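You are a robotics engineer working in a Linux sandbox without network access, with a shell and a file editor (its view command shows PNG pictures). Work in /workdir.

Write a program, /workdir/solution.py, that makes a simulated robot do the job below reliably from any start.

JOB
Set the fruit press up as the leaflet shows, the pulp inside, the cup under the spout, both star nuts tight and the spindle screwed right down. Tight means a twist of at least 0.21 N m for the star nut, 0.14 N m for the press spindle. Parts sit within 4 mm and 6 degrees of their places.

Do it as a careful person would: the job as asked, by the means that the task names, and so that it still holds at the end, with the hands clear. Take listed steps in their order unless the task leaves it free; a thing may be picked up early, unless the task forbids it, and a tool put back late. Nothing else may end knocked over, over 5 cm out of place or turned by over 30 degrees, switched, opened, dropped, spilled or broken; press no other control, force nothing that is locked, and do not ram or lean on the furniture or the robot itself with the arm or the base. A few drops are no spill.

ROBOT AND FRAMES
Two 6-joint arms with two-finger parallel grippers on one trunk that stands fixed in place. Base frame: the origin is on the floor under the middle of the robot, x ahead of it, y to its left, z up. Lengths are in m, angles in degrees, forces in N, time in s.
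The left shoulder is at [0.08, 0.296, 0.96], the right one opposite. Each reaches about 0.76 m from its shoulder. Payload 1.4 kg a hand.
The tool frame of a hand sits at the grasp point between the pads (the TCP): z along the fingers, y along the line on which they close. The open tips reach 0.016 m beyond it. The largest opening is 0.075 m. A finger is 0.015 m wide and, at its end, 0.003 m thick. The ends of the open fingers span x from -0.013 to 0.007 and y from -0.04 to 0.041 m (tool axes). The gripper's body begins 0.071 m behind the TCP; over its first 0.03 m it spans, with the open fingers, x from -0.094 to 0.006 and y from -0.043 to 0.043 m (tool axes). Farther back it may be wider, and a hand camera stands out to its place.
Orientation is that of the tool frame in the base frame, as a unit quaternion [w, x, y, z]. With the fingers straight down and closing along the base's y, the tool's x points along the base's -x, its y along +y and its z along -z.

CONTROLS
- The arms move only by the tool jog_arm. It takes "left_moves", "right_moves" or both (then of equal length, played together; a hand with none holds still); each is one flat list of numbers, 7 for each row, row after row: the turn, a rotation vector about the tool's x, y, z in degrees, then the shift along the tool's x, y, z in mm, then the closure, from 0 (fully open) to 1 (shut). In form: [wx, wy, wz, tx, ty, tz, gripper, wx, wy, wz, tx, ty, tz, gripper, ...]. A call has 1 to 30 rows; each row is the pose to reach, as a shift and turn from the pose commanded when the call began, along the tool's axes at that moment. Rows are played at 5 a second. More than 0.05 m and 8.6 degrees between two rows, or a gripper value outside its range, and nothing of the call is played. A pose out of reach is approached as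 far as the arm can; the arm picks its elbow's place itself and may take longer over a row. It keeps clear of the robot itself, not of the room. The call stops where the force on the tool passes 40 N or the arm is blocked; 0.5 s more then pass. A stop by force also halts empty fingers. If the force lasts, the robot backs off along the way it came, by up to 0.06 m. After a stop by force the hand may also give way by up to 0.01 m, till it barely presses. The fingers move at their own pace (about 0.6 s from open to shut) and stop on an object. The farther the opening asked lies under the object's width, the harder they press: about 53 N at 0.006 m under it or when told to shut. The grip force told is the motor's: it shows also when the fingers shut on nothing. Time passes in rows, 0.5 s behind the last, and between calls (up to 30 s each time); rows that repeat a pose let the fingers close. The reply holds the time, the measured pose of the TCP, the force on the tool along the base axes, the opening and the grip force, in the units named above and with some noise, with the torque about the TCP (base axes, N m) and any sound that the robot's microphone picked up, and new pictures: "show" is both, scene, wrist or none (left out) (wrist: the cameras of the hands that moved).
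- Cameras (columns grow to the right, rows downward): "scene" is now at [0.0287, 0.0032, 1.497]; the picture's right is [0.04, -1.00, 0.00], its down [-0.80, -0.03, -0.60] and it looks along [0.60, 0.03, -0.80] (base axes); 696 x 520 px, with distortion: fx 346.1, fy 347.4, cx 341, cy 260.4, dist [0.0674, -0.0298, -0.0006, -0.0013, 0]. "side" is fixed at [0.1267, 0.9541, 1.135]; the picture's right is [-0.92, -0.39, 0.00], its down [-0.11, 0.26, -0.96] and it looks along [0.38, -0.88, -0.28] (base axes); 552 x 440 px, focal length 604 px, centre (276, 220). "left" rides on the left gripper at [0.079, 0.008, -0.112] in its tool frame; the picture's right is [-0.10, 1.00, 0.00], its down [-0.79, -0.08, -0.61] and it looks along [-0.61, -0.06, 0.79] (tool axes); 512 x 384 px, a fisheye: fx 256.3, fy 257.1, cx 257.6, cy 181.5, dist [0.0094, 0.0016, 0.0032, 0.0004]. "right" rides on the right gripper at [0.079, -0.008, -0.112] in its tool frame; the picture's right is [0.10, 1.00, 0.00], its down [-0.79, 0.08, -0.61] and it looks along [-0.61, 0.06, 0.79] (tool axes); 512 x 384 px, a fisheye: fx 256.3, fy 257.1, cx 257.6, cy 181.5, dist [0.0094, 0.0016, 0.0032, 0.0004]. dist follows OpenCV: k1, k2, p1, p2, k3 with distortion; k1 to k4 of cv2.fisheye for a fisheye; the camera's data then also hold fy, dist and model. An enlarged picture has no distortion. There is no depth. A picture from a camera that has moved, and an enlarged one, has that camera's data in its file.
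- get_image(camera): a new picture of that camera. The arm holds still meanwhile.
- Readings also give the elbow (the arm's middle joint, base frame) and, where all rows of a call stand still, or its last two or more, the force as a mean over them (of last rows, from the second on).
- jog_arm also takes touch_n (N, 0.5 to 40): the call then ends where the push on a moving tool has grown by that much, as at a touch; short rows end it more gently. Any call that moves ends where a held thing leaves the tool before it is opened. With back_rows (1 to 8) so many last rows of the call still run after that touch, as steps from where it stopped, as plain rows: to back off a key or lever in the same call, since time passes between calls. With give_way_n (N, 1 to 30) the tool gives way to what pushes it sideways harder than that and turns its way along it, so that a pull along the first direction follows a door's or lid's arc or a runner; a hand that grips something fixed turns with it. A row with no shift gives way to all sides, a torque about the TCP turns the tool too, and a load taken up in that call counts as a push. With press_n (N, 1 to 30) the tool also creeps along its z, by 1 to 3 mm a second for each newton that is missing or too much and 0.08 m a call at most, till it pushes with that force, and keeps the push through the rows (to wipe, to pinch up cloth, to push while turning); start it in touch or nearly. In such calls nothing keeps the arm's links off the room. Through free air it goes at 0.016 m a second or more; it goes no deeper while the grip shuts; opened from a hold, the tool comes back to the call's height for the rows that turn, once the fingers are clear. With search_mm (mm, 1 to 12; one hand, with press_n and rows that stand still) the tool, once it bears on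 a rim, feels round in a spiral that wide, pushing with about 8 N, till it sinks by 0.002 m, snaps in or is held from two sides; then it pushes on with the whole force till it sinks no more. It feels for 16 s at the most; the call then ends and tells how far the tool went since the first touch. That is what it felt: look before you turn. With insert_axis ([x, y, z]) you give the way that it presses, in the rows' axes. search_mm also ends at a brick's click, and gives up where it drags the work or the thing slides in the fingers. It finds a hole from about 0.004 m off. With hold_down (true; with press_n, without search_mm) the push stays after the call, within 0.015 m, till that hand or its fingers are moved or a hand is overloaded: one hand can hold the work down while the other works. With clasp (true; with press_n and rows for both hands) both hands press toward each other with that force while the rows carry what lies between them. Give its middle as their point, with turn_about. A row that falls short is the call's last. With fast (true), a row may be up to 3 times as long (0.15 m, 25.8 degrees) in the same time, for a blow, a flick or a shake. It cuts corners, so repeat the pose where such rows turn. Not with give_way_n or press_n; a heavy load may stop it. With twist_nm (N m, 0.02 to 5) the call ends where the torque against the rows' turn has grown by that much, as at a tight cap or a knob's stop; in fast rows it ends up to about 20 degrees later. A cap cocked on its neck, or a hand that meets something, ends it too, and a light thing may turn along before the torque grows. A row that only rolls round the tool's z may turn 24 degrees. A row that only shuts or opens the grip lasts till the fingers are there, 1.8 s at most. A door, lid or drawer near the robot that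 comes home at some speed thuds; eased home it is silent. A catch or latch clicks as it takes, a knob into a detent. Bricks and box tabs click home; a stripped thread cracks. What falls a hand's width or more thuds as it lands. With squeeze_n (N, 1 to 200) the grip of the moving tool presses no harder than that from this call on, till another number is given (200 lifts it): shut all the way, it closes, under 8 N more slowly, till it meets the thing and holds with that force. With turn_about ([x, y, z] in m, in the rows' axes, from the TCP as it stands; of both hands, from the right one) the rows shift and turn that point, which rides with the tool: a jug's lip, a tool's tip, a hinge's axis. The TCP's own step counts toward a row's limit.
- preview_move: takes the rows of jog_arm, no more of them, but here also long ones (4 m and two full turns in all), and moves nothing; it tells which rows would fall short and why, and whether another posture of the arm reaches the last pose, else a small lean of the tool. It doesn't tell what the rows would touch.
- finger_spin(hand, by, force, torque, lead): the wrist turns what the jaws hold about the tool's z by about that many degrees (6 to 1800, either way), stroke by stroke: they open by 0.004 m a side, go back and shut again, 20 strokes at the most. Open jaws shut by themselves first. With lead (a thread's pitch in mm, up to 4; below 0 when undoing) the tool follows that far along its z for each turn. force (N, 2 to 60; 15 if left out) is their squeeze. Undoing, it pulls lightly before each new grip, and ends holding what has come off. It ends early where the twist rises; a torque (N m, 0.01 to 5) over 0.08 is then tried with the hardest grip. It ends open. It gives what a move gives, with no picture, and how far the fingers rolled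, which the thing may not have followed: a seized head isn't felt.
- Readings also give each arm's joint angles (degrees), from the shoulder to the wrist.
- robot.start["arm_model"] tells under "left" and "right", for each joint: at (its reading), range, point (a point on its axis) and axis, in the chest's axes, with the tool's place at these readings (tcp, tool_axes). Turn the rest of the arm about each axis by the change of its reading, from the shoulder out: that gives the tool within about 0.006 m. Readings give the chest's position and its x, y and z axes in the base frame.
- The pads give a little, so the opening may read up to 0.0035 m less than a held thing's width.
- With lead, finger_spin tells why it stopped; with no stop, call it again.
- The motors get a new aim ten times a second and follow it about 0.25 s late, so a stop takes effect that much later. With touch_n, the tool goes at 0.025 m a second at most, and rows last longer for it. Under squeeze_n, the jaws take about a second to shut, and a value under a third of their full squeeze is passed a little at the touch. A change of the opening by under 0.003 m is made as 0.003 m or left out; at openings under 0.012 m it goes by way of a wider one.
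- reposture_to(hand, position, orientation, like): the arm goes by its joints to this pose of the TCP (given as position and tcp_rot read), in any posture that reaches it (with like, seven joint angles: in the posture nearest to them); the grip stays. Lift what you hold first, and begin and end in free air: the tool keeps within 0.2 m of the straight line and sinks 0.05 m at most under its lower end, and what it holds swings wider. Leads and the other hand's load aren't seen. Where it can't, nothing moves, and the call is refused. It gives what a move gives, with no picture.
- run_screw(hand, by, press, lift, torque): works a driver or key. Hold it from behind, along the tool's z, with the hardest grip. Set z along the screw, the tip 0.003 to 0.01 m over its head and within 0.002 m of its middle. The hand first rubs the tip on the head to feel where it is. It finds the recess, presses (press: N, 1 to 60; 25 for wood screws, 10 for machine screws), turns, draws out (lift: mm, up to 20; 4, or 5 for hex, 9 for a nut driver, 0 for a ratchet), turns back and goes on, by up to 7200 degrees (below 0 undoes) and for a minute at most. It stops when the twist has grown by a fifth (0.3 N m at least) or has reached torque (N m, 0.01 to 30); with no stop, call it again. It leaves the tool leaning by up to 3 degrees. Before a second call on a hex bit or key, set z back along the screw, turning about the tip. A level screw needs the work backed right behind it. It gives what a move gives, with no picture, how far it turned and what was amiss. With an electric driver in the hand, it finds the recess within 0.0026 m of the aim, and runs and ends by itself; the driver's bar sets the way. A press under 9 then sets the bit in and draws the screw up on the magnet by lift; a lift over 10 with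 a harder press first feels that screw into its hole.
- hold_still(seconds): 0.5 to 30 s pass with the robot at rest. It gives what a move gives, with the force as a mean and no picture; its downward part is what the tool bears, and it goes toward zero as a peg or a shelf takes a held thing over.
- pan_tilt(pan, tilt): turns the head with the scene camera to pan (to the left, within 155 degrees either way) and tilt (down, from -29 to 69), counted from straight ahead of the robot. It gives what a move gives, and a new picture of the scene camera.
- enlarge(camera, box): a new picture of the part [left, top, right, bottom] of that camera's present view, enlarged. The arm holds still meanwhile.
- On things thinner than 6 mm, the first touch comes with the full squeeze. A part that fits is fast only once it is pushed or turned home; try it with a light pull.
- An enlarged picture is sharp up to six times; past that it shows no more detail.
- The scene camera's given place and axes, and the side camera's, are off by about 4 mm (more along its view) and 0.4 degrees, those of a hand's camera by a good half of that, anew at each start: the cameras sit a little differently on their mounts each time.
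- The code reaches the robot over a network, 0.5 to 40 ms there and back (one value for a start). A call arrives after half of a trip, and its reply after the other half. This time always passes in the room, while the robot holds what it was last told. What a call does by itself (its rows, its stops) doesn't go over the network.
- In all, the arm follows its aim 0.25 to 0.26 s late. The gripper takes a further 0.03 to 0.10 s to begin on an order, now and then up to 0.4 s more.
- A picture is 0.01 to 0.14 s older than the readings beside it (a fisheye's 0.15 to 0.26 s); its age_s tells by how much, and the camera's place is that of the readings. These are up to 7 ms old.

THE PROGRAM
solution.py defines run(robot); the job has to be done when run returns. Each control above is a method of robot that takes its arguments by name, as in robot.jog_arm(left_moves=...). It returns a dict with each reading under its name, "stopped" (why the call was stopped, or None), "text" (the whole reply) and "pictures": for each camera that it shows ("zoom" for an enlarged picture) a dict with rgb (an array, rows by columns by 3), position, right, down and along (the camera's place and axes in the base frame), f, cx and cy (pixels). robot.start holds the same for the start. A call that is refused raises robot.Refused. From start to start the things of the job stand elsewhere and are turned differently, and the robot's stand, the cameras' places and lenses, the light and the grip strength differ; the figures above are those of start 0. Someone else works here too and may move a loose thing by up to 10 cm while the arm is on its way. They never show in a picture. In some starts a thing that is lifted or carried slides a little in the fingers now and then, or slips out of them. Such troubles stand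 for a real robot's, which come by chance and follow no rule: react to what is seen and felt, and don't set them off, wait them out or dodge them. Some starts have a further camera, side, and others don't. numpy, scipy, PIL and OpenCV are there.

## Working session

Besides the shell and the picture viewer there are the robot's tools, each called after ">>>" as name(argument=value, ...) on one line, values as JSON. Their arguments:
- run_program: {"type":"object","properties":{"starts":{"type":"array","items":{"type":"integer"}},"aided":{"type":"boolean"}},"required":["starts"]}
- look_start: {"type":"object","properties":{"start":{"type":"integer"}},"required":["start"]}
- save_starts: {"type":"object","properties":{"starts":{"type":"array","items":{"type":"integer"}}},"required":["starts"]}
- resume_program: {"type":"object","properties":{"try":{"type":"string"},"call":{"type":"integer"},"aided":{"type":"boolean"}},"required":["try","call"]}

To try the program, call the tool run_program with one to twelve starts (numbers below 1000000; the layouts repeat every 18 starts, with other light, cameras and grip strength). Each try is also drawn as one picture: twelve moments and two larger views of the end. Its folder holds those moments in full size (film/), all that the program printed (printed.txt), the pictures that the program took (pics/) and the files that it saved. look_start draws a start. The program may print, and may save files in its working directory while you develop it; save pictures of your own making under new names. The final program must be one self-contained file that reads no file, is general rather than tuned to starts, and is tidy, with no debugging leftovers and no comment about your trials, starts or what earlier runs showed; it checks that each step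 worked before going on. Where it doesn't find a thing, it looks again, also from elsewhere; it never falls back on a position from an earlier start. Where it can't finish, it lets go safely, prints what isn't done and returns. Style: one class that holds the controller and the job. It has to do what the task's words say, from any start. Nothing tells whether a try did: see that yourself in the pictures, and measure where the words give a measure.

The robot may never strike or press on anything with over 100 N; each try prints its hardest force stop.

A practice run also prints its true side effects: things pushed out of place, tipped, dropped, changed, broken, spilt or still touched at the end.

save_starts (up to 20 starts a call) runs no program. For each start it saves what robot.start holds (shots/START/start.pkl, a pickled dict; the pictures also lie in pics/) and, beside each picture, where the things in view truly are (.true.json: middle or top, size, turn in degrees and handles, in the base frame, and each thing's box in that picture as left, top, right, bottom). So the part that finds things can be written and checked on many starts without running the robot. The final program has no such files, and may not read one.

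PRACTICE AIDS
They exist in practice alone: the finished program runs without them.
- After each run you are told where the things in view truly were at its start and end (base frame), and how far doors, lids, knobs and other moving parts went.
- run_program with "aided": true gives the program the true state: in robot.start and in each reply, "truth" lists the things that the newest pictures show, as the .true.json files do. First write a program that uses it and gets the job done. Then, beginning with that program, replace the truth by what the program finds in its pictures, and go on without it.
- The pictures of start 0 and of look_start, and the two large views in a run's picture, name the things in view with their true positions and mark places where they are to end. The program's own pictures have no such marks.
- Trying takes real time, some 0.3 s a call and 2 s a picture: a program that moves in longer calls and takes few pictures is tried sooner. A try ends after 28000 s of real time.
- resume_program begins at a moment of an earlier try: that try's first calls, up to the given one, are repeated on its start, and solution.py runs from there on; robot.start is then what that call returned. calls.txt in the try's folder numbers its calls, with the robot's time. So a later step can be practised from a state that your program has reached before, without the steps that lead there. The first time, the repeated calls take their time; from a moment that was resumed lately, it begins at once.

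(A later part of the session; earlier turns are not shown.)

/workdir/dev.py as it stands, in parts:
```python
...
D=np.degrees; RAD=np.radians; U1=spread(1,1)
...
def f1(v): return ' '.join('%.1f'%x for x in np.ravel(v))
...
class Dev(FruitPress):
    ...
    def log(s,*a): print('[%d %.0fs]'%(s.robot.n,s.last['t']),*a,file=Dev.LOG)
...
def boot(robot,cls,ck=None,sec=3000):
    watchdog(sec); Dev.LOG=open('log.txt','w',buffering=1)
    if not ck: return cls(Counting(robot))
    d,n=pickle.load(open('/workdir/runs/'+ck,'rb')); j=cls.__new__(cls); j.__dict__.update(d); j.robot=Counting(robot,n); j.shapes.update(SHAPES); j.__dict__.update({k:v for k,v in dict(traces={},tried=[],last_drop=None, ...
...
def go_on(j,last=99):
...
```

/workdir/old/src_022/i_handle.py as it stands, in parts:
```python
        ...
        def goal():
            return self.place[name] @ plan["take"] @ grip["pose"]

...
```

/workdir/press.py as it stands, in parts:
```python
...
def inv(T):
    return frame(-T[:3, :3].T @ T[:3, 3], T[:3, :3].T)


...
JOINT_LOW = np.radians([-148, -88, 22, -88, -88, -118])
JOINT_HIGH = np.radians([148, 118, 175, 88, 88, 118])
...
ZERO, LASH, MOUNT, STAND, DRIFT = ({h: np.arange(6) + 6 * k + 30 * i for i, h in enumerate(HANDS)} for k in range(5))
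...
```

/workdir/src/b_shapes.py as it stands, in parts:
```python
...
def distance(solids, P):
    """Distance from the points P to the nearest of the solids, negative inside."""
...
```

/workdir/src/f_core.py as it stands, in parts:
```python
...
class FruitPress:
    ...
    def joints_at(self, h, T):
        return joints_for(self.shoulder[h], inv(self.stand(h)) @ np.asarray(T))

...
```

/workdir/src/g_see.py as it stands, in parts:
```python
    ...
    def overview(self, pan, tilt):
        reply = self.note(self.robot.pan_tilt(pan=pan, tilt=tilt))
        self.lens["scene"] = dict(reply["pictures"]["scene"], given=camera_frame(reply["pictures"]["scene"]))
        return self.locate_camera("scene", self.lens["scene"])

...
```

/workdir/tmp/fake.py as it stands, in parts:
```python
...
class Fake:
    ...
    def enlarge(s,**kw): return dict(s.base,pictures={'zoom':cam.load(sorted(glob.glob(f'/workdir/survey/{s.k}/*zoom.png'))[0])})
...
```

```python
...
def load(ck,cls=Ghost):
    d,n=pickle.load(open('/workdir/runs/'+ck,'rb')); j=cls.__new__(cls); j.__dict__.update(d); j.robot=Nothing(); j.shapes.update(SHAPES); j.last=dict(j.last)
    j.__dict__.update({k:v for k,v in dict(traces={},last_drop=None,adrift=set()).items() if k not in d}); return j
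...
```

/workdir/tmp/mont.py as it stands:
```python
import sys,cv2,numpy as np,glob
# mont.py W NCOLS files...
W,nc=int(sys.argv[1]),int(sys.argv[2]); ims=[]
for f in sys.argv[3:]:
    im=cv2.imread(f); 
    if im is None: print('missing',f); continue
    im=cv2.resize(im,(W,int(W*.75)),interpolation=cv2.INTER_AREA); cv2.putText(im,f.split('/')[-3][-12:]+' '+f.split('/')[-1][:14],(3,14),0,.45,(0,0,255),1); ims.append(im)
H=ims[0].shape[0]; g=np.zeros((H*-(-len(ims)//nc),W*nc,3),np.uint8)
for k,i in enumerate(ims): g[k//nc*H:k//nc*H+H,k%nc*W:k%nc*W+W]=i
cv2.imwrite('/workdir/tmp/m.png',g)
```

```bash
cd /workdir; awk '/\[728 1522s\]   sight/{f=1} f' runs/031_start28/log.txt | grep -vE "held|measure |twist|close 1 gap 2[89]" | cut -c1-170 | head -64; echo; echo 35; awk '/CHOOSE nut0/{f=1} f' runs/031_start35/log.txt | grep -vE "held|measure |twist|close 1 gap (2[89]|5)|fix_aim" | cut -c1-170 | head -120;  grep SURVEY runs/031_start35/log.txt
```

```text
[728 1522s]   sight left nut1 True
[728 1522s] inspect nut1 496.1 37.1 True 496.0 37.1 930.2
[728 1522s] FOUND nut1 496.0 37.1 930.2 lean 0
[728 1522s] sweep nut1 left 36 [225.  157.5  90. ]
[731 1529s]   base left True share 0.63 moved 0.6 0.5 -0.1 0.0 -0.0 -0.0 | base 0.2 0.2 0.0 -0.0
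[731 1529s]   screw seen 189.2315667495996 counted 191.0
[734 1536s]   settle True 1 0.9 -0.7 2.0 -0.1 -0.2 0.2 -> 0.4 -0.4 0.9 -0.7 0.8 -0.3
[740 1555s]   settle True 2 1.4 -0.6 2.6 -0.4 -0.1 0.1 -> 0.2 -0.7 0.5 1.2 -0.8 -0.0
[745 1572s]   settle True 1 0.8 -1.0 2.6 -0.5 -0.4 -0.0 -> 0.8 0.7 0.9 -1.3 0.9 -0.5
[751 1589s]   base left True share 0.68 moved -0.1 -0.3 0.0 0.0 0.0 0.0 | base -0.0 -0.1 0.0 0.0
[751 1589s]   screw seen 187.38339452974583 counted 189.6
[753 1592s]   settle False 2 1.5 0.5 3.9 -0.1 -0.2 -0.0 -> 2.0 -1.5 9.9 -0.9 -0.6 0.2
[755 1597s]   close 2 gap 0.5 0.7
PRINT Trying again: the nut1 is not between the fingers. 
[760 1606s]   base scene True share 0.72 moved -0.1 -0.1 -0.0 0.0 -0.0 0.0 | base -0.2 -0.1 -0.0 0.0
[762 1607s]   base scene True share 0.72 moved -0.0 0.0 -0.0 0.0 -0.0 -0.0 | base -0.0 -0.0 -0.0 -0.0
[763 1607s]   sight scene nut1 True
[764 1607s]   sight scene nut1 False
[774 1619s]   rest 2 -0.0 -0.2 0.3 -0.3 0.1 -0.0 q -38.8 28.0 59.4 72.1 1.3 85.0
[775 1619s]   sight left nut1 True
[775 1619s] inspect nut1 495.7 36.7 True 495.5 37.4 927.9
[775 1619s] FOUND nut1 495.5 37.4 927.9 lean 0
[775 1619s] CHOOSE nut1 -> seat right tilt 54 w 29 drop 0 via (0, 0, 25) effort 0.8 at 495.5 37.4
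[779 1633s]   looked 
[780 1635s]   glide 3.2 -2.5 -26.2 err -0.2 0.3 0.5 -0.1 0.1 0.0 F -0.2 1.8 2.9 
[781 1637s]   glide 0.2 -0.3 -16.1 err -0.6 -0.2 0.3 0.1 -0.1 -0.0 F 0.8 1.3 3.8 
[789 1648s]   base right False share 0.15 moved 0.0 0.0 0.0 -0.0 -0.0 0.0 | base 0.0 0.0 0.0 0.0
[791 1650s]   base right False share 0.19 moved 0.0 0.0 0.0 0.0 0.0 0.0 | base 0.0 0.0 0.0 0.0
PRINT Trying again: the press is not where it was. 
[794 1657s]   fix_aim set()
PRINT Trying again: the nut1 slipped out of the fingers. 
[799 1666s]   base scene False share 0.13 moved 0.0 0.0 0.0 0.0 -0.0 0.0 | base 0.0 0.0 0.0 0.0
[800 1666s]   base scene True share 0.64 moved -0.5 0.1 0.0 0.0 -0.0 -1.5 | base -0.6 0.1 -0.0 -1.5
[802 1668s]   base scene True share 0.67 moved -0.0 -0.1 -0.0 0.0 -0.0 -0.0 | base -0.0 -0.1 -0.0 -0.0
[803 1668s]   sight scene nut1 False
[804 1668s]   sight scene nut1 False
[805 1668s]   sight scene nut1 False
[811 1668s] inspect nut1 617.0 31.3 False 
[814 1676s] inspect nut1 178.8 -489.4 False 
[817 1684s]   sight right nut1 False
[817 1684s] inspect nut1 490.0 -145.8 False 
[822 1699s]   sight left nut1 False
[822 1699s] inspect nut1 495.5 36.7 False 
[826 1709s]   sight left nut1 False
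[826 1709s] inspect nut1 283.7 64.2 False 
[830 1721s]   sight right nut1 False
[830 1721s] inspect nut1 490.0 -145.8 False 
[835 1736s]   sight left nut1 False
[835 1736s] inspect nut1 495.5 36.7 False 
[839 1745s]   sight left nut1 False
[839 1745s] inspect nut1 283.7 64.2 False 
[843 1757s]   sight right nut1 False
[843 1757s] inspect nut1 220.0 0.0 False 
[847 1769s]   sight left nut1 False
[847 1769s] inspect nut1 220.0 150.0 False 
[851 1780s] inspect nut1 220.0 -150.0 False 
[855 1791s] inspect nut1 220.0 300.0 False 
[859 1803s] inspect nut1 220.0 -300.0 False 
[859 1803s] inspect nut1 636.4 -62.5 False 
[864 1819s]   rest 2 0.0 0.0 -0.0 0.0 -0.0 0.2 q -24.4 46.1 54.8 69.4 -5.9 99.5
[865 1819s] inspect nut1 551.4 84.7 False 
[869 1828s]   sight left nut1 False
[869 1828s] inspect nut1 381.4 84.7 False 
[874 1845s] inspect nut1 296.4 -62.5 False 

35
[518 1040s] CHOOSE nut0 -> seat right tilt 18 w 29 drop 0 via (0, 0, 25) effort 0.6 at 264.7 -52.9
[521 1048s]   looked 
[522 1050s]   glide -2.6 0.3 -32.7 err -0.3 0.7 0.6 -0.0 -0.3 -0.1 F 1.9 -0.8 3.4 
[523 1052s]   glide 0.3 -0.7 -16.2 err 1.3 0.5 0.6 -0.2 -0.1 0.2 F -0.4 1.6 4.1 
[532 1068s]   base right True share 0.58 moved -0.4 -0.5 -0.4 -0.0 0.0 -0.0 | base -0.2 -0.1 0.0 -0.0
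[533 1070s]   glide -3.1 -1.9 -18.6 err 2.2 0.7 2.6 0.2 -0.5 0.2 F 9.5 4.4 2.9 
[535 1072s]   base right True share 0.56 moved -0.1 -0.2 -0.2 -0.0 -0.0 0.0 | base -0.1 -0.0 0.0 -0.0
[537 1075s]   settle True 2 2.3 1.1 2.6 0.3 -0.6 0.1 -> -0.4 0.1 -0.9 -0.1 0.2 0.2
[538 1077s]   glide 0.3 -0.1 -8.2 err -0.8 -1.1 1.2 -0.2 -0.2 -0.0 F 8.2 3.7 2.7 
[542 1081s]   base right True share 0.50 moved 0.1 0.1 0.0 0.0 0.0 -0.0 | base 0.0 0.0 -0.0 0.0
[542 1081s]   sight right nut0 True
[542 1081s] SITS nut0 True -0.6 -0.3 -0.1 target
[542 1081s] sweep nut0 right 0 [322.5 315.  142.5]
[545 1088s]   base right True share 0.51 moved -1.3 -0.8 -0.1 -0.0 0.0 0.0 | base -0.4 -0.3 -0.2 -0.0
[545 1088s]   screw seen 191.78039944023362 counted 191.0
[561 1138s]   base right False share 0.19 moved 0.0 0.0 0.0 -0.0 0.0 -0.0 | base 0.0 0.0 0.0 -0.0
PRINT Trying again: the press is not where it was. 
[566 1149s]   base scene True share 0.57 moved 3.6 -0.5 -0.2 -0.0 0.0 1.4 | base 3.6 -0.0 -0.1 1.3
[566 1149s] sweep nut0 right 0 [322.5 315.  142.5]
[570 1158s]   base right True share 0.52 moved 0.3 -0.7 -0.1 -0.0 0.0 0.1 | base 0.1 -0.2 -0.0 0.1
[570 1158s]   screw seen 187.33195021241232 counted 189.1
[581 1194s]   settle True 1 5.3 -1.9 0.7 0.6 -1.0 -0.5 -> 0.2 -0.3 0.1 0.2 -0.1 0.1
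[582 1196s]   close 1 gap 27.0 16.0
[587 1210s]   base right False share 0.15 moved 0.0 0.0 0.0 -0.0 0.0 -0.0 | base 0.0 0.0 0.0 0.0
PRINT Trying again: the press is not where it was. 
[592 1222s]   base scene False share 0.30 moved 0.0 0.0 0.0 -0.0 0.0 -0.0 | base 0.0 0.0 0.0 0.0
[593 1222s]   base scene True share 0.71 moved -0.1 -0.6 -0.1 0.0 -0.0 1.2 | base -0.3 -0.6 -0.0 1.2
[593 1222s] sweep nut0 right 6 [315. 195. 135.]
[596 1230s]   base right True share 0.56 moved 0.8 0.1 0.1 0.0 -0.0 0.1 | base 0.3 0.0 -0.0 0.1
[596 1230s]   screw seen 189.50318038367163 counted 187.2
[599 1238s]   settle True 1 -3.2 -0.5 0.7 -0.2 0.8 0.3 -> -2.7 -0.5 -0.3 0.2 0.7 0.0
[613 1289s]   base right True share 0.55 moved -1.0 -1.0 -0.1 -0.0 0.0 -0.0 | base -0.3 -0.4 -0.1 -0.0
[613 1289s]   screw seen 185.9652077217665 counted 185.4
[619 1312s]   !! stopped in row 4 (right hand): the torque grew by the amount asked; the commanded pose is now the measured one []
[642 1370s]   base right True share 0.60 moved -0.3 -0.4 0.0 -0.0 0.0 0.0 | base -0.1 -0.2 -0.0 -0.0
[642 1370s]   screw seen 184.2174183628592 counted 184.0
[644 1373s]   !! stopped in row 24 (right hand): the torque grew by the amount asked; the commanded pose is now the measured one []
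[649 1391s]   close 1 gap 27.9 59.1
[664 1412s]   glide -1.9 -0.9 21.1 err 0.0 0.5 0.0 0.2 -0.2 0.1 F -11.6 -3.6 -5.6 
[666 1413s]   base right True share 0.53 moved 0.8 0.3 0.1 0.0 -0.0 0.0 | base 0.3 0.1 -0.1 0.0
[666 1413s]   screw seen 185.147911910563 counted 184.1
[666 1413s] CHECKPOINT 16 cpu 145
[666 1413s] CHOOSE nut1 -> seat left tilt 36 w 29 drop 0 via (0, 0, 25) effort 0.8 at 239.0 -151.1
[671 1431s]   looked 
[672 1433s]   glide 2.4 0.7 -29.3 err -0.6 0.0 -0.3 -0.1 0.1 0.1 F -0.3 -0.8 3.6 
[673 1435s]   glide 0.6 -0.0 -15.3 err -0.2 -0.4 0.7 -0.2 -0.0 0.1 F -0.4 -0.5 3.3 
[678 1444s]   rest 2 0.1 -0.1 0.1 -0.2 -0.1 0.1 q -53.4 28.2 84.9 28.5 -6.1 12.7
[682 1450s]   base left True share 0.49 moved 0.5 1.2 -0.5 0.1 0.0 0.0 | base 0.2 0.5 -0.1 0.0
[683 1453s]   glide 1.0 -0.1 -19.8 err -0.2 0.1 -2.2 -0.0 -0.0 -0.1 F -1.6 1.2 1.1 
[685 1454s]   base left True share 0.52 moved 0.2 0.4 -0.4 0.0 -0.0 0.0 | base 0.1 0.2 -0.0 0.0
[686 1456s]   settle True 1 -0.2 -0.2 -2.0 -0.0 0.1 -0.1 -> 0.1 -0.3 -0.5 -0.0 -0.0 -0.1
[687 1458s]   glide -0.1 0.2 -8.5 err 0.3 0.2 0.1 0.1 0.0 0.1 F 2.3 -0.7 4.9 
[691 1462s]   base left True share 0.56 moved 0.3 0.3 -0.3 0.0 -0.0 0.0 | base 0.1 0.1 0.0 0.0
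[691 1462s]   sight left nut1 True
[691 1462s] SITS nut1 True 0.2 -0.1 0.5 target
[691 1462s] sweep nut1 left 48 [217.5 142.5  67.5]
[694 1467s]   base left True share 0.59 moved 0.0 0.3 -0.5 0.0 0.0 0.0 | base 0.1 0.1 -0.1 0.0
[694 1467s]   screw seen 191.52097296354643 counted 191.0
[698 1477s]   settle False 2 -2.0 0.0 2.2 0.0 0.6 -0.1 -> -4.0 4.6 -8.9 0.6 1.5 0.6
[705 1498s]   settle True 1 -0.5 1.2 2.4 0.1 0.2 -0.0 -> -0.9 1.1 0.8 -0.7 1.2 -0.1
[719 1539s]   base left True share 0.66 moved -0.4 -0.1 -0.6 0.0 -0.0 -0.1 | base -0.1 0.0 -0.1 -0.0
[719 1539s]   screw seen 189.97398939951637 counted 189.4
[747 1624s]   rest 4 -0.0 -0.0 0.0 -0.1 0.0 -0.0 q -47.1 49.6 45.3 78.3 48.4 -81.1
[748 1624s]   base left True share 0.69 moved -0.5 0.2 -0.6 0.0 -0.0 -0.1 | base -0.2 0.1 -0.0 -0.0
[748 1624s]   screw seen 187.75459788792426 counted 187.6
[774 1706s]   base left True share 0.73 moved -0.2 0.1 -0.3 0.0 -0.0 -0.1 | base -0.1 0.0 -0.0 -0.1
[774 1706s]   screw seen 185.87491132132416 counted 185.6
[776 1708s]   !! stopped in row 4 (left hand): the torque grew by the amount asked; the commanded pose is now the measured one []
[791 1731s]   !! stopped in row 13 (left hand): the torque grew by the amount asked; the commanded pose is now the measured one []
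[796 1744s]   close 1 gap 27.9 58.3
[819 1804s]   base left True share 0.76 moved -0.2 0.1 -0.3 0.0 -0.0 -0.1 | base -0.1 0.1 -0.0 -0.1
[819 1804s]   screw seen 184.50657557454608 counted 184.7
[827 1832s]   !! stopped in row 8 (left hand): the torque grew by the amount asked; the commanded pose is now the measured one []
[848 1881s]   !! stopped in row 4 (left hand): the torque grew by the amount asked; the commanded pose is now the measured one []
[865 1909s]   glide 0.7 0.7 21.6 err 2.1 -0.4 4.2 -0.2 -0.6 0.2 F -1.5 0.5 -4.6 
[867 1911s]   rest 2 0.0 -0.1 0.1 -0.1 -0.0 0.1 q -34.6 14.9 100.2 13.6 0.2 3.7
[868 1911s]   base left True share 0.62 moved 0.6 0.6 -0.5 0.0 -0.0 0.1 | base 0.4 0.3 -0.1 0.1
[868 1911s]   screw seen 183.99598725491495 counted 184.0
[868 1911s] CHECKPOINT 17 cpu 153
[872 1920s]   base scene True share 0.76 moved -0.3 -0.5 -0.0 0.0 -0.0 0.0 | base -0.3 -0.5 -0.0 0.0
[881 1950s] inspect spindle 574.8 135.5 True 595.5 75.3 747.8
[881 1950s] FOUND spindle 595.5 75.3 747.8 lean 72
[881 1950s] CHOOSE spindle -> seat left tilt 72 w 53 drop 0 via (0, 0, 62) effort 1.8 at 595.5 75.3
[884 1961s]   looked 
[885 1963s]   glide 0.6 -2.7 -10.1 err -3.4 -0.8 -3.4 0.3 0.4 -0.3 F 1.4 0.5 2.5 
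[886 1964s]   settle True 1 -3.5 -0.7 -3.4 0.3 0.4 -0.3 -> 0.1 0.9 -1.3 0.5 -0.4 0.6
[887 1967s]   glide -0.0 -0.7 -32.6 err -0.6 -0.5 -1.9 0.2 0.1 -0.3 F -0.2 -1.5 3.3 
[888 1969s]   settle True 1 -0.6 -0.5 -1.9 0.2 0.1 -0.3 -> 0.7 -0.5 -0.8 -0.3 -0.1 0.6
[897 1988s]   base left True share 0.64 moved 0.6 -0.1 0.1 -0.0 -0.0 0.4 | base 0.0 -0.2 0.1 0.3
[898 1992s]   glide 0.8 0.4 -17.8 err 1.6 -0.8 -1.9 0.3 0.2 0.0 F 1.2 -0.7 3.7 
[900 1994s]   rest 2 0.1 0.0 0.0 0.0 -0.2 0.0 q -42.0 15.5 109.0 -20.4 -0.2 2.4
[901 1994s]   base left True share 0.71 moved -0.0 -0.2 -0.1 -0.0 0.0 -0.0 | base 0.0 -0.1 -0.0 -0.0
[902 1997s]   settle True 1 1.1 -0.8 -2.2 0.3 0.1 -0.1 -> 0.8 -0.5 -0.4 0.3 -0.0 -0.2
[903 1999s]   glide -0.8 0.8 -8.6 err -2.3 2.5 -4.3 0.6 0.8 0.2 F 0.2 0.1 4.3 
[904 2002s]   glide 1.3 -1.6 -31.5 err -0.6 1.4 0.3 0.2 -0.1 -0.1 F 1.0 -0.1 4.9 
[908 2007s]   base left True share 0.59 moved -0.1 -0.1 -0.1 -0.0 0.0 -0.0 | base -0.0 -0.1 -0.0 -0.0
[908 2007s]   sight left spindle True
[908 2007s] SITS spindle True -0.7 0.1 0.6 target
[908 2007s] sweep spindle right 30 [285. 210. 135.]
[914 2025s]   base right True share 0.59 moved -0.1 0.4 -0.1 0.0 -0.0 -0.1 | base -0.1 0.2 0.1 -0.1
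[914 2025s]   screw seen 150.6966661254766 counted 150.3
[918 2035s]   settle False 2 5.4 6.9 -1.6 1.4 -0.8 -1.4 -> 5.4 7.2 -2.3 2.0 -0.6 -0.7
[924 2054s]   settle False 2 10.1 0.6 -3.0 0.2 -2.5 0.3 -> 10.3 4.3 -1.0 1.2 -2.0 -0.0
[930 2072s]   settle False 2 8.5 1.2 -3.3 0.8 -1.6 0.1 -> 8.2 3.6 -1.0 0.8 -1.8 -0.1
[936 2088s]   base right False share 0.16 moved 0.0 0.0 0.0 0.0 0.0 0.0 | base 0.0 0.0 0.0 0.0
PRINT Trying again: the press is not where it was. 
[937 2088s]   !! stopped in row 5 (right hand): the arm was blocked (hand on something outside); the commanded pose is now the measured one []
[941 2098s]   base scene False share 0.16 moved 0.0 0.0 0.0 0.0 0.0 0.0 | base 0.0 0.0 0.0 0.0
[942 2098s]   base scene True share 0.77 moved -0.4 -0.1 -0.0 0.0 -0.0 -1.1 | base -0.5 -0.1 -0.0 -1.1
[942 2098s] sweep spindle right 30 [277.5 210.  135. ]
[946 2111s]   rest 2 0.0 0.1 -0.2 0.2 0.0 0.0 q 30.5 26.2 69.9 48.9 0.6 2.1
[947 2111s]   base right True share 0.60 moved 0.5 0.5 0.1 0.0 -0.0 -0.0 | base 0.3 0.2 0.1 -0.0
[947 2111s]   screw seen 148.42921389231867 counted 147.8
[951 2119s]   !! stopped in row 5 (right hand): the arm was blocked (hand on something outside); the commanded pose is now the measured one []
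[952 2122s]   settle False 3 7.6 1.0 -1.3 0.2 -1.0 -0.5 -> 8.9 4.1 0.4 1.8 -0.5 -1.0
[954 2124s]   !! stopped in row 26 (right hand): the arm was blocked; the commanded pose is now the measured one []
[972 2160s]   settle True 2 4.0 0.9 3.2 0.8 -1.1 0.0 -> 1.3 -0.3 -3.5 0.2 0.0 0.1
[974 2162s]   !! stopped in row 27 (right hand): the arm was blocked; the commanded pose is now the measured one []
[991 2196s]   settle True 2 3.0 0.9 2.8 0.4 -1.0 0.2 -> 2.5 0.5 1.3 0.2 -0.6 -0.1
[997 2214s]   rest 2 -0.0 0.1 -0.2 0.2 0.1 -0.0 q 24.2 45.4 42.1 77.6 27.0 -70.1
[10 14s] SURVEY base(464,-65) rack(345,178) beam(301,-361) plate(391,-243) hoop(536,-269) strainer(411,-426) parcel(600,290) block(493,228) cup(643,-398) spindle(604,76) nut0(275,-51) nut1(249,-149) yaw 176
```

```bash
cd /workdir; ls runs/031_start35/film | head -30; sed -n '/\[542 1081s\] sweep/,/\[596/p' runs/031_start35/log.txt | cut -c1-150; sed -n '/\[908 2007s\] sweep/,/\[1000/p' runs/031_start35/log.txt | cut -c1-150 | head -50; grep -n "hand_spheres" -A32 src/b_z_arm.py | head -70
```

```text
00_0s.png
01_76s.png
02_156s.png
03_243s.png
04_442s.png
05_686s.png
06_1047s.png
07_1222s.png
08_1516s.png
09_1867s.png
10_2225s.png
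11_2517s.png
[542 1081s] sweep nut0 right 0 [322.5 315.  142.5]
[545 1088s]   base right True share 0.51 moved -1.3 -0.8 -0.1 -0.0 0.0 0.0 | base -0.4 -0.3 -0.2 -0.0
[545 1088s]   measure nut0 0.79/0.79 -0.2 -0.1 0.8 0.1 -0.1 -0.0
[545 1088s]   screw seen 191.78039944023362 counted 191.0
[548 1094s]   close 1 gap 29.1 15.3
[552 1109s]   close 1 gap 29.0 16.0
[556 1124s]   close 1 gap 29.1 15.9
[561 1138s]   base right False share 0.19 moved 0.0 0.0 0.0 -0.0 0.0 -0.0 | base 0.0 0.0 0.0 -0.0
PRINT Trying again: the press is not where it was. 
[566 1149s]   base scene True share 0.57 moved 3.6 -0.5 -0.2 -0.0 0.0 1.4 | base 3.6 -0.0 -0.1 1.3
[566 1149s] sweep nut0 right 0 [322.5 315.  142.5]
[570 1158s]   base right True share 0.52 moved 0.3 -0.7 -0.1 -0.0 0.0 0.1 | base 0.1 -0.2 -0.0 0.1
[570 1158s]   measure nut0 0.51/0.51 0.6 0.6 -1.8 -0.3 0.4 0.0
[570 1158s]   screw seen 187.33195021241232 counted 189.1
[573 1165s]   close 1 gap 29.0 15.8
[577 1180s]   close 1 gap 28.3 15.4
[581 1194s]   settle True 1 5.3 -1.9 0.7 0.6 -1.0 -0.5 -> 0.2 -0.3 0.1 0.2 -0.1 0.1
[582 1196s]   close 1 gap 27.0 16.0
[587 1210s]   base right False share 0.15 moved 0.0 0.0 0.0 -0.0 0.0 -0.0 | base 0.0 0.0 0.0 0.0
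PRINT Trying again: the press is not where it was. 
[592 1222s]   base scene False share 0.30 moved 0.0 0.0 0.0 -0.0 0.0 -0.0 | base 0.0 0.0 0.0 0.0
[593 1222s]   base scene True share 0.71 moved -0.1 -0.6 -0.1 0.0 -0.0 1.2 | base -0.3 -0.6 -0.0 1.2
[593 1222s] sweep nut0 right 6 [315. 195. 135.]
[596 1230s]   base right True share 0.56 moved 0.8 0.1 0.1 0.0 -0.0 0.1 | base 0.3 0.0 -0.0 0.1
[908 2007s] sweep spindle right 30 [285. 210. 135.]
[914 2025s]   base right True share 0.59 moved -0.1 0.4 -0.1 0.0 -0.0 -0.1 | base -0.1 0.2 0.1 -0.1
[914 2025s]   measure spindle 0.84/0.75 -0.0 0.1 0.4 -0.2 -0.0 0.1
[914 2025s]   screw seen 150.6966661254766 counted 150.3
[918 2035s]   settle False 2 5.4 6.9 -1.6 1.4 -0.8 -1.4 -> 5.4 7.2 -2.3 2.0 -0.6 -0.7
[919 2037s]   close 1 gap 52.8 14.8
[924 2054s]   settle False 2 10.1 0.6 -3.0 0.2 -2.5 0.3 -> 10.3 4.3 -1.0 1.2 -2.0 -0.0
[925 2056s]   close 1 gap 52.8 17.3
[930 2072s]   settle False 2 8.5 1.2 -3.3 0.8 -1.6 0.1 -> 8.2 3.6 -1.0 0.8 -1.8 -0.1
[931 2074s]   close 1 gap 52.8 17.1
[936 2088s]   base right False share 0.16 moved 0.0 0.0 0.0 0.0 0.0 0.0 | base 0.0 0.0 0.0 0.0
PRINT Trying again: the press is not where it was. 
[937 2088s]   !! stopped in row 5 (right hand): the arm was blocked (hand on something outside); the commanded pose is now the measured one []
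[938 2092s]   fix_aim set()
[941 2098s]   base scene False share 0.16 moved 0.0 0.0 0.0 0.0 0.0 0.0 | base 0.0 0.0 0.0 0.0
[942 2098s]   base scene True share 0.77 moved -0.4 -0.1 -0.0 0.0 -0.0 -1.1 | base -0.5 -0.1 -0.0 -1.1
[942 2098s] sweep spindle right 30 [277.5 210.  135. ]
[946 2111s]   rest 2 0.0 0.1 -0.2 0.2 0.0 0.0 q 30.5 26.2 69.9 48.9 0.6 2.1
[947 2111s]   base right True share 0.60 moved 0.5 0.5 0.1 0.0 -0.0 -0.0 | base 0.3 0.2 0.1 -0.0
[947 2111s]   measure spindle 0.83/0.74 -0.0 0.1 0.6 -0.1 -0.1 -0.0
[947 2111s]   screw seen 148.42921389231867 counted 147.8
[951 2119s]   !! stopped in row 5 (right hand): the arm was blocked (hand on something outside); the commanded pose is now the measured one []
[952 2122s]   fix_aim set()
[952 2122s]   settle False 3 7.6 1.0 -1.3 0.2 -1.0 -0.5 -> 8.9 4.1 0.4 1.8 -0.5 -1.0
[953 2124s]   close 1 gap 53.2 14.5
[954 2124s]   !! stopped in row 26 (right hand): the arm was blocked; the commanded pose is now the measured one []
[955 2131s]   fix_aim set()
[958 2141s]   twist 0.13 yaw -4.3 off -0.3 -1.1 74.5 gap 68.0
[959 2142s]   close 1 gap 52.3 58.5
[960 2143s]   twist 0.20 yaw -5.9 off -6.8 -1.4 74.9 gap 52.3
[961 2144s]   twist 0.21 yaw -8.3 off -6.7 -1.0 75.0 gap 52.3
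[962 2146s]   twist 0.20 yaw -9.6 off -6.4 -1.0 74.8 gap 52.3
[963 2147s]   twist 0.20 yaw -11.8 off -6.2 -1.0 74.9 gap 52.3
[964 2148s]   twist 0.18 yaw -13.4 off -6.1 -0.9 74.9 gap 52.3
[965 2149s]   twist 0.21 yaw -15.5 off -5.9 -0.7 74.8 gap 52.3
[966 2150s]   twist 0.20 yaw -17.2 off -5.7 -0.6 74.6 gap 52.3
[967 2151s]   twist 0.22 yaw -19.0 off -5.6 -0.5 74.7 gap 52.3
[972 2160s]   settle True 2 4.0 0.9 3.2 0.8 -1.1 0.0 -> 1.3 -0.3 -3.5 0.2 0.0 0.1
[973 2162s]   close 1 gap 52.8 17.0
[974 2162s]   !! stopped in row 27 (right hand): the arm was blocked; the commanded pose is now the measured one []
[975 2169s]   fix_aim set()
[978 2178s]   twist 0.17 yaw -4.0 off -1.3 0.1 74.2 gap 67.7
[979 2180s]   close 1 gap 52.5 58.8
[980 2181s]   twist 0.21 yaw -6.6 off -7.8 -0.1 74.5 gap 52.4
[981 2182s]   twist 0.23 yaw -8.6 off -7.6 0.2 74.4 gap 52.4
[982 2183s]   twist 0.22 yaw -10.4 off -7.1 -0.0 74.5 gap 52.4
[983 2184s]   twist 0.21 yaw -12.4 off -7.0 -0.1 74.4 gap 52.5
[984 2186s]   twist 0.19 yaw -14.0 off -7.0 -0.5 74.5 gap 52.5
[985 2187s]   twist 0.19 yaw -16.6 off -6.8 -0.3 74.5 gap 52.5
[986 2188s]   twist 0.19 yaw -18.9 off -6.2 -0.1 74.1 gap 52.5
77:def hand_spheres(side, opening):
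78-    """Spheres (x, y, z, radius) in metres that cover the hand; those away from the fingertips include a margin."""
79-    out = []
80-    for z in (16, 12, 8, 4, 0, -5, -10, -16, -23, -31, -40, -49, -58, -66):
81-        x0, x1, thickness = (np.interp(-z, -FINGER[:, 0], FINGER[:, k]) for k in (1, 2, 3))
82-        r = min(thickness / 2, 7.0)
83-        for x in np.linspace(x0 + r, x1 - r, math.ceil((x1 - x0) / (1.2 * r + 2))):
84-            out += [(x, s * (opening / 2 + y), z, r + max(0, -z - 30) / 12) for s in (1, -1) for y in {r, thickness - r}]
85-    out += [(x, y, -81, 16) for x in np.linspace(-83, -5, 6) for y in np.linspace(-32, 32, 5)]
86-    out += [(-44, 0, z, 36) for z in (-115, -140, -165)] + [(-80, 0, -112, 20)]
87-    out += [(x, 8 * side, -122, 11) for x in range(0, 80, 12)] + [(86, 8 * side, -121, 19)]
88-    return np.array(out) * MM
89-
90-
91-def hand_solids(opening):
92-    """The fingers and the gripper's body, as they hide things from a camera."""
93-    solids = [prism(oblong(-94, 6, -70, 70), -190, -62)]
94-    for s, (near, far) in itertools.product((1, -1), ((0, 2), (2, 4), (4, 6))):
95-        (z0, x0, _, t0), (z1, x1, _, t1) = FINGER[near], FINGER[far]
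96-        back, outer = unit([z1 - z0, 0, x0 - x1]), unit([0, s * (z0 - z1), t1 - t0])
97-        planes = [[0, 0, 1, z0], [0, 0, -1, -z1], [1, 0, 0, 6], [0, -s, 0, -opening / 2], [*back, back @ [x0, 0, z0]],
98-                  [*outer, outer @ [0, s * (opening / 2 + t0), z0]]]
99-        solids.append(("hull", np.array(planes) * [1, 1, 1, MM]))
100-    return solids
101-
102-
103-def arm_spheres(shoulder, Q, spheres):
104-    """For each posture in Q the centres of the hand's spheres, the wrist's and the forearm's, and their radii."""
105-    T, P, axes = chain(shoulder, Q)
106-    links = [P[:, 4] + 0.07 * axes[:, 4], P[:, 4] + 0.035 * axes[:, 4], (P[:, 3] + P[:, 4]) / 2]
107-    links += [P[:, 3] + t * (P[:, 2] - P[:, 3]) for t in (0, 0.2, 0.4)]
108-    centres = np.einsum("qij,nj->qni", T[:, :3, :3], spheres[:, :3]) + T[:, None, :3, 3]
109-    return np.concatenate([centres, np.stack(links, 1)], 1), np.r_[spheres[:, 3], np.full(len(links), 0.05)]
```

View /workdir/runs/031_start35/film.png

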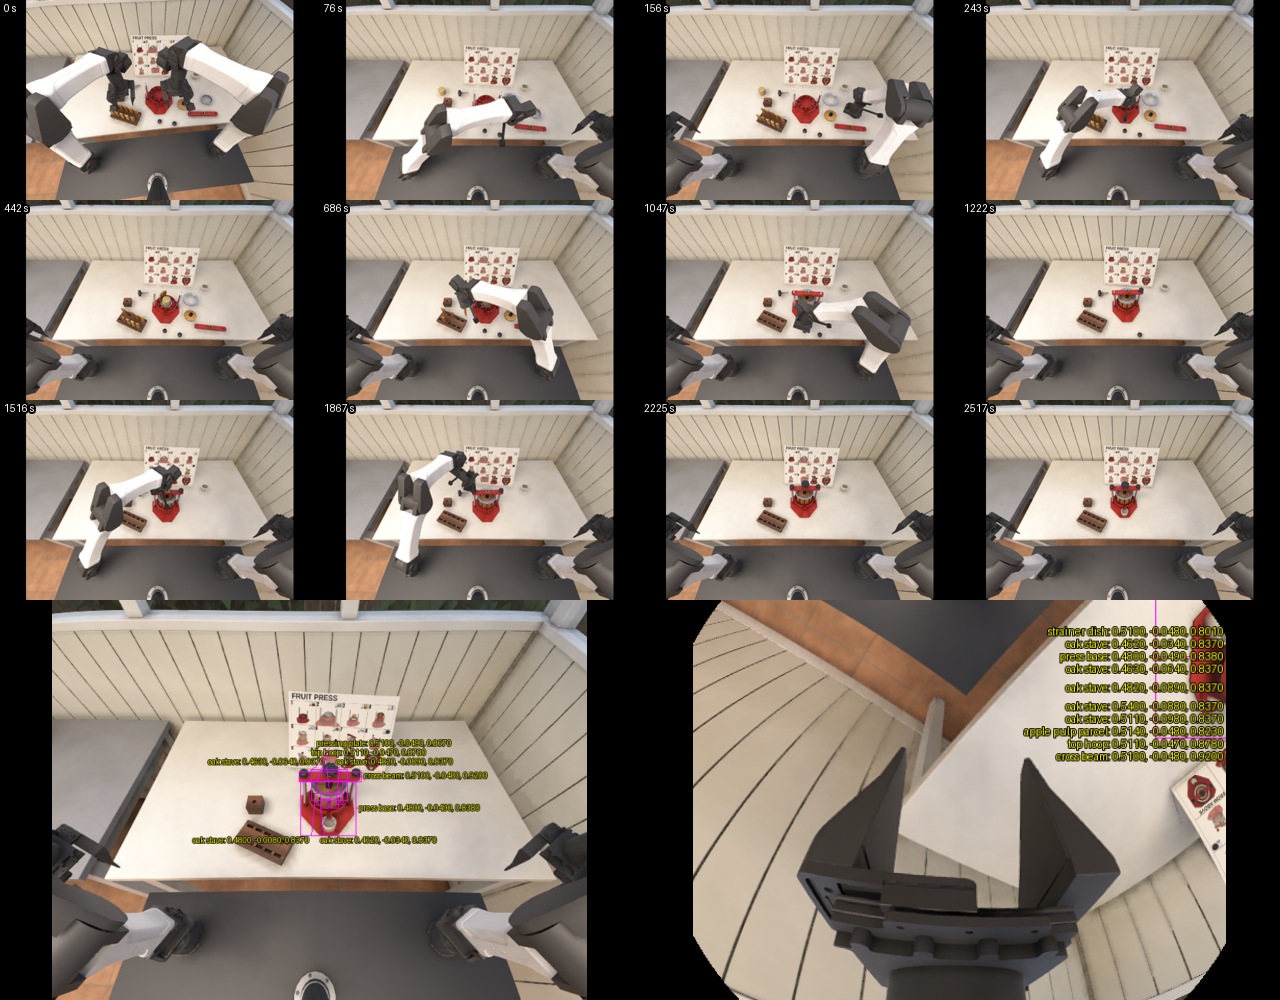

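```bash
cd /workdir; ls runs/031_start35/pics/000*; cat tmp/ghost.py | head -40; grep -n "def leaflet_shape" -A24 src/*.py | cut -d- -f3- | head -40; python3 tmp/mont.py 520 3 runs/031_start35/fit/{0545,0561,0587,0914,0936,0947}.jpg
```

```text
runs/031_start35/pics/000_left.json
runs/031_start35/pics/000_left.png
runs/031_start35/pics/000_right.json
runs/031_start35/pics/000_right.png
runs/031_start35/pics/000_scene.json
runs/031_start35/pics/000_scene.png
runs/031_start35/pics/000_side.json
runs/031_start35/pics/000_side.png
import sys; sys.path.insert(0,'/workdir')
from dev import *
import dev
press.print=print
class Nothing:
    n=0; Refused=KeyError
class Ghost(FruitPress):
    """perfect execution, no vision"""
    V=True
    def log(s,*a):
        if s.V: print(*a)
    def send(s,h,aims,path=(),**o):
        if len(path): s.q[h]=path[-1]-s.cal[ZERO[h]]+s.cal[LASH[h]]*s.lash_side[h]; s.cal[DRIFT[h]]=0; s.rows=getattr(s,'rows',0)+len(aims)
        s.last[h+'_finger_gap']=(s.opening[h] or s._w)*MM
        return not o.get('twist_nm')
    def learn_lag(s,*a): pass
    def take(s,name,plan,stop): s._w=plan['grip']['width']; return super().take(name,plan,stop)
    def close(s,h,sq): s.opening[h]=0; s.last[h+'_finger_gap']=s._w*MM; return s._w
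    def look_at(s,*a,**k): return True
    def look_in_hand(s,*a,**k): return True
    def barest_posture(s,h,goal): return FruitPress.barest_posture(s,h,goal)
    def sits(s,*a,**k): return True
    def sight_screw(s,*a,**k): return None
    def sweep(s,name):
        r=super().sweep(name); s._w=r[1]['width']; s._t=0; s.log('sweep',name,r[0],tilt_of(r[1]),r[2]); return r
    def twist(s,*a): s._t+=.15; return s._t
    def find(s,name): raise RuntimeError('missing '+name)
    def fit_spindle(s): s.persist(s.advance,'spindle',SEATS['spindle'])
    def prepare(s): return True
    def persist(s,attempt,*a):
        for k in range(4):
            if attempt(*a): return
        raise RuntimeError('loop')
    def choose(s,name,t):
        t0=time.process_time(); r=super().choose(name,t); s.trail=getattr(s,'trail',[])+[(name,dev.slotno(r[1]),r[0],time.process_time()-t0)]
        s.log(f"CHOOSE {name} -> {dev.slotno(r[1])} {say(r[0])} at {f1(s.place[name][:2,3]*1e3)}"); return r
def load(ck,cls=Ghost):
    d,n=pickle.load(open('/workdir/runs/'+ck,'rb')); j=cls.__new__(cls); j.__dict__.update(d); j.robot=Nothing(); j.shapes.update(SHAPES); j.last=dict(j.last)
    j.__dict__.update({k:v for k,v in dict(traces={},last_drop=None,adrift=set()).items() if k not in d}); return j
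def nearest(j,h,q,opening,carried=None):
src/d_pictures.py:269:def leaflet_shape(pic, base, blockers):
    """The standing leaflet as an obstacle: the room over the reddish drawings that show beyond the base."""
    P, patches = patches_on(pic, base[2, 3], [RED, BROWN], 0.008)
    spots = [P[c[:, 0, 1], c[:, 0, 0]] for c in patches if cv2.contourArea(c) * GRID ** 2 < 0.01]
    spots = [s for s in spots if s[:, 0].min() > base[0, 3] + 0.15 and np.abs(s[:, 1] - base[1, 3]).max() < 0.4
             and unblocked(s.mean(0)[None], pic["frame"][:3, 3], blockers)[0]]
    if len(spots) < 3:
        return shape(radius=2000)
    grown = (np.vstack(spots)[:, None] + around(0.04, 0))[..., :2].reshape(-1, 2) / MM
    corners = cv2.boxPoints(cv2.minAreaRect(grown.astype(np.float32)))
    return shape(solids=[prism(sorted(corners, key=lambda c: heading(c - corners.mean(0))), 0, 300)], radius=2000)


def find_thing(pic, model, rests, ground, others, blockers, random):
    """Searches the picture for a thing that lies in one of the ways rests; gives (score, frame) for each likely place."""
    def on_table(T):
        return doubt((5, 5, 0.5), (0.3, 0.3, 6), lever=(T[:3, 3] - apply(T, model["inside"][0][1][0])) * [1, 1, 0])

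    def scored(fit):
        return quality(fit) + colour_match(pic, model, fit["frame"], blockers=blockers)[0], fit["frame"]

    guesses = [guess for rest in rests for guess in candidates(pic, model, rest, ground, others)]
    found = sorted((scored(fit_edges(pic, model, T, on_table(T), blockers, reach=0.006)) for T in guesses), key=lambda f: -f[0])
    return found + [scored(measured(pic, model, T, on_table(T), blockers, random)) for score, T in found[:6] if score > 0.8 and lean(T) > 45]
```

View /workdir/tmp/m.png

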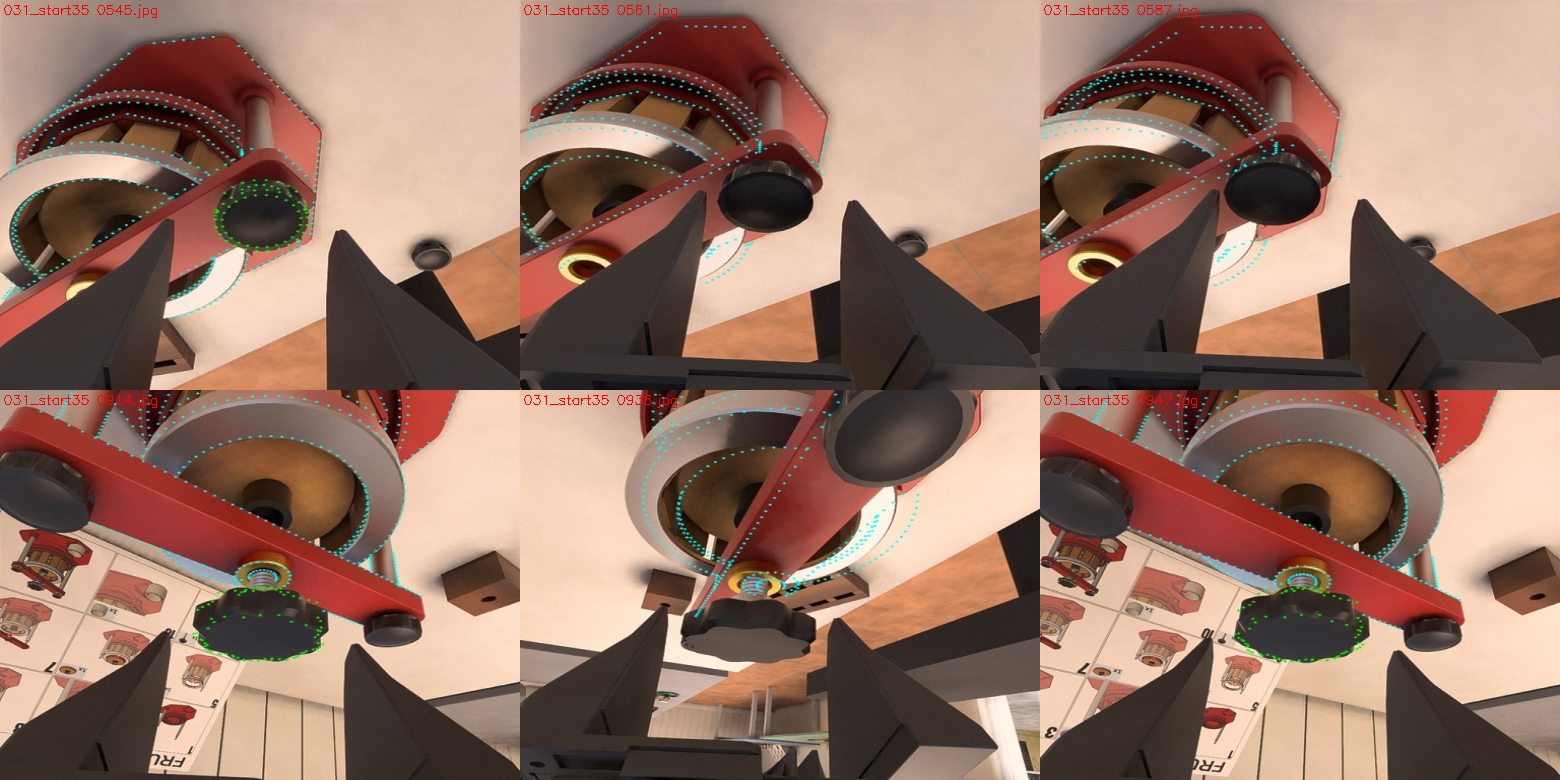

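```bash
cd /workdir; cat > tmp/l1.py <<'E'
import sys; sys.path.insert(0,'/workdir/tmp')
from ghost import *
for s in (18,25,28,31,32,33,34,35,37,38,40,42):
    j=load(f'031_start{s}/ck/00.pkl'); sh=j.shapes['leaflet']['solids']
    B=j.place['base'][:3,3]
    if sh:
        xs=np.arange(0.3,1.3,.005); P=np.array([[x,y,0.1] for x in xs for y in np.arange(-.6,.6,.01)]); d=distance(sh,P); I=P[d<0]
        print(s,s%18,'base',f1(B*1e3),'leaflet x',f1(I[:,0].min()*1e3),f1(I[:,0].max()*1e3),'y',f1(I[:,1].min()*1e3),f1(I[:,1].max()*1e3),'dist %.0f'%(distance(sh,B[None]*[1,1,0]+[0,0,.1])[0]*1e3))
    else: print(s,'none',f1(B*1e3))
E
timeout 200 python3 tmp/l1.py; ls runs/031_start35/pics | grep side; cat runs/031_start35/pics/000_side.json | head -c 600; python3 tmp/mont.py 780 2 runs/031_start35/pics/000_side.png runs/031_start35/film/10_2225s.png
```

```text
18 0 base 532.3 52.8 739.0 leaflet x 735.0 1135.0 y -300.0 220.0 dist 200
25 7 base 525.9 -95.7 736.7 leaflet x 695.0 1180.0 y -440.0 70.0 dist 181
28 10 base 483.8 -49.0 741.0 leaflet x 590.0 1185.0 y -370.0 220.0 dist 137
31 13 base 412.4 -143.9 739.0 leaflet x 635.0 1135.0 y -550.0 0.0 dist 236
32 14 base 504.6 -106.0 738.2 leaflet x 655.0 1195.0 y -520.0 40.0 dist 220
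33 15 base 639.7 6.8 741.5 leaflet x 765.0 1140.0 y -150.0 350.0 dist 167
34 16 base 549.2 -85.5 740.8 leaflet x 730.0 1170.0 y -240.0 280.0 dist 205
35 17 base 454.4 -68.4 741.9 leaflet x 660.0 1135.0 y -400.0 130.0 dist 202
37 1 base 456.1 -31.1 738.0 leaflet x 665.0 1135.0 y -80.0 400.0 dist 212
38 2 base 505.0 -54.3 739.5 leaflet x 625.0 1130.0 y -150.0 380.0 dist 122
40 4 base 412.1 114.5 741.6 leaflet x 625.0 1140.0 y -120.0 450.0 dist 230
42 6 base 442.7 -49.6 739.9 leaflet x 665.0 1210.0 y -290.0 290.0 dist 268
000_side.json
000_side.png
{"position": [0.0219, 0.7665, 1.1909], "right": [-0.8858, -0.464, 0.0], "down": [-0.1727, 0.3296, -0.9282], "along": [0.4307, -0.8222, -0.3721], "f": 519.8, "cx": 276.0, "cy": 220.0, "age_s": 0.113}
```

View /workdir/tmp/m.png

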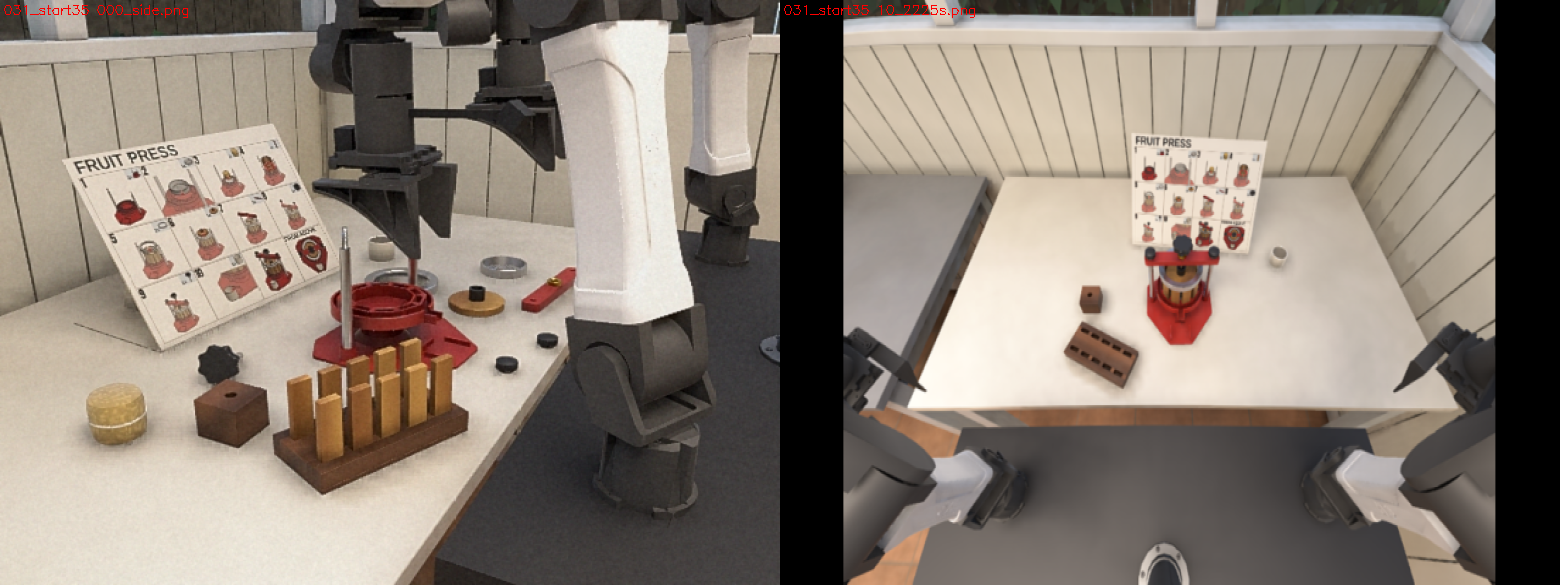

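```bash
cd /workdir; cat > solution.py <<'E'
import sys; sys.path.insert(0,'/workdir')
from dev import *
class X(Dev):
    def settle(s,h,goal,tol,point=np.eye(4),*a,**k):
        ok=super().settle(h,goal,tol,point,*a,**k)
        if 'spindle' in s.seated:
            s.log('q',f1(D(s.q[h])),'aim',f1(D(s.aim[h])),'goal',f1(D(s.joints_at(h,goal@inv(point))-s.cal[ZERO[h]])),s.last['text'][:900],'lim',f1(D(JOINT_LOW)),f1(D(JOINT_HIGH)))
            s.robot.get_image(camera='side'); s.robot.enlarge(camera='side',box=[140,20,400,220]); s.robot.get_image(camera=h); s.overview(0,50)
            raise KeyboardInterrupt
        return ok
def run(robot): go_on(boot(robot,X,'031_start35/ck/17.pkl',900))
E
```

```text
(no output)
```

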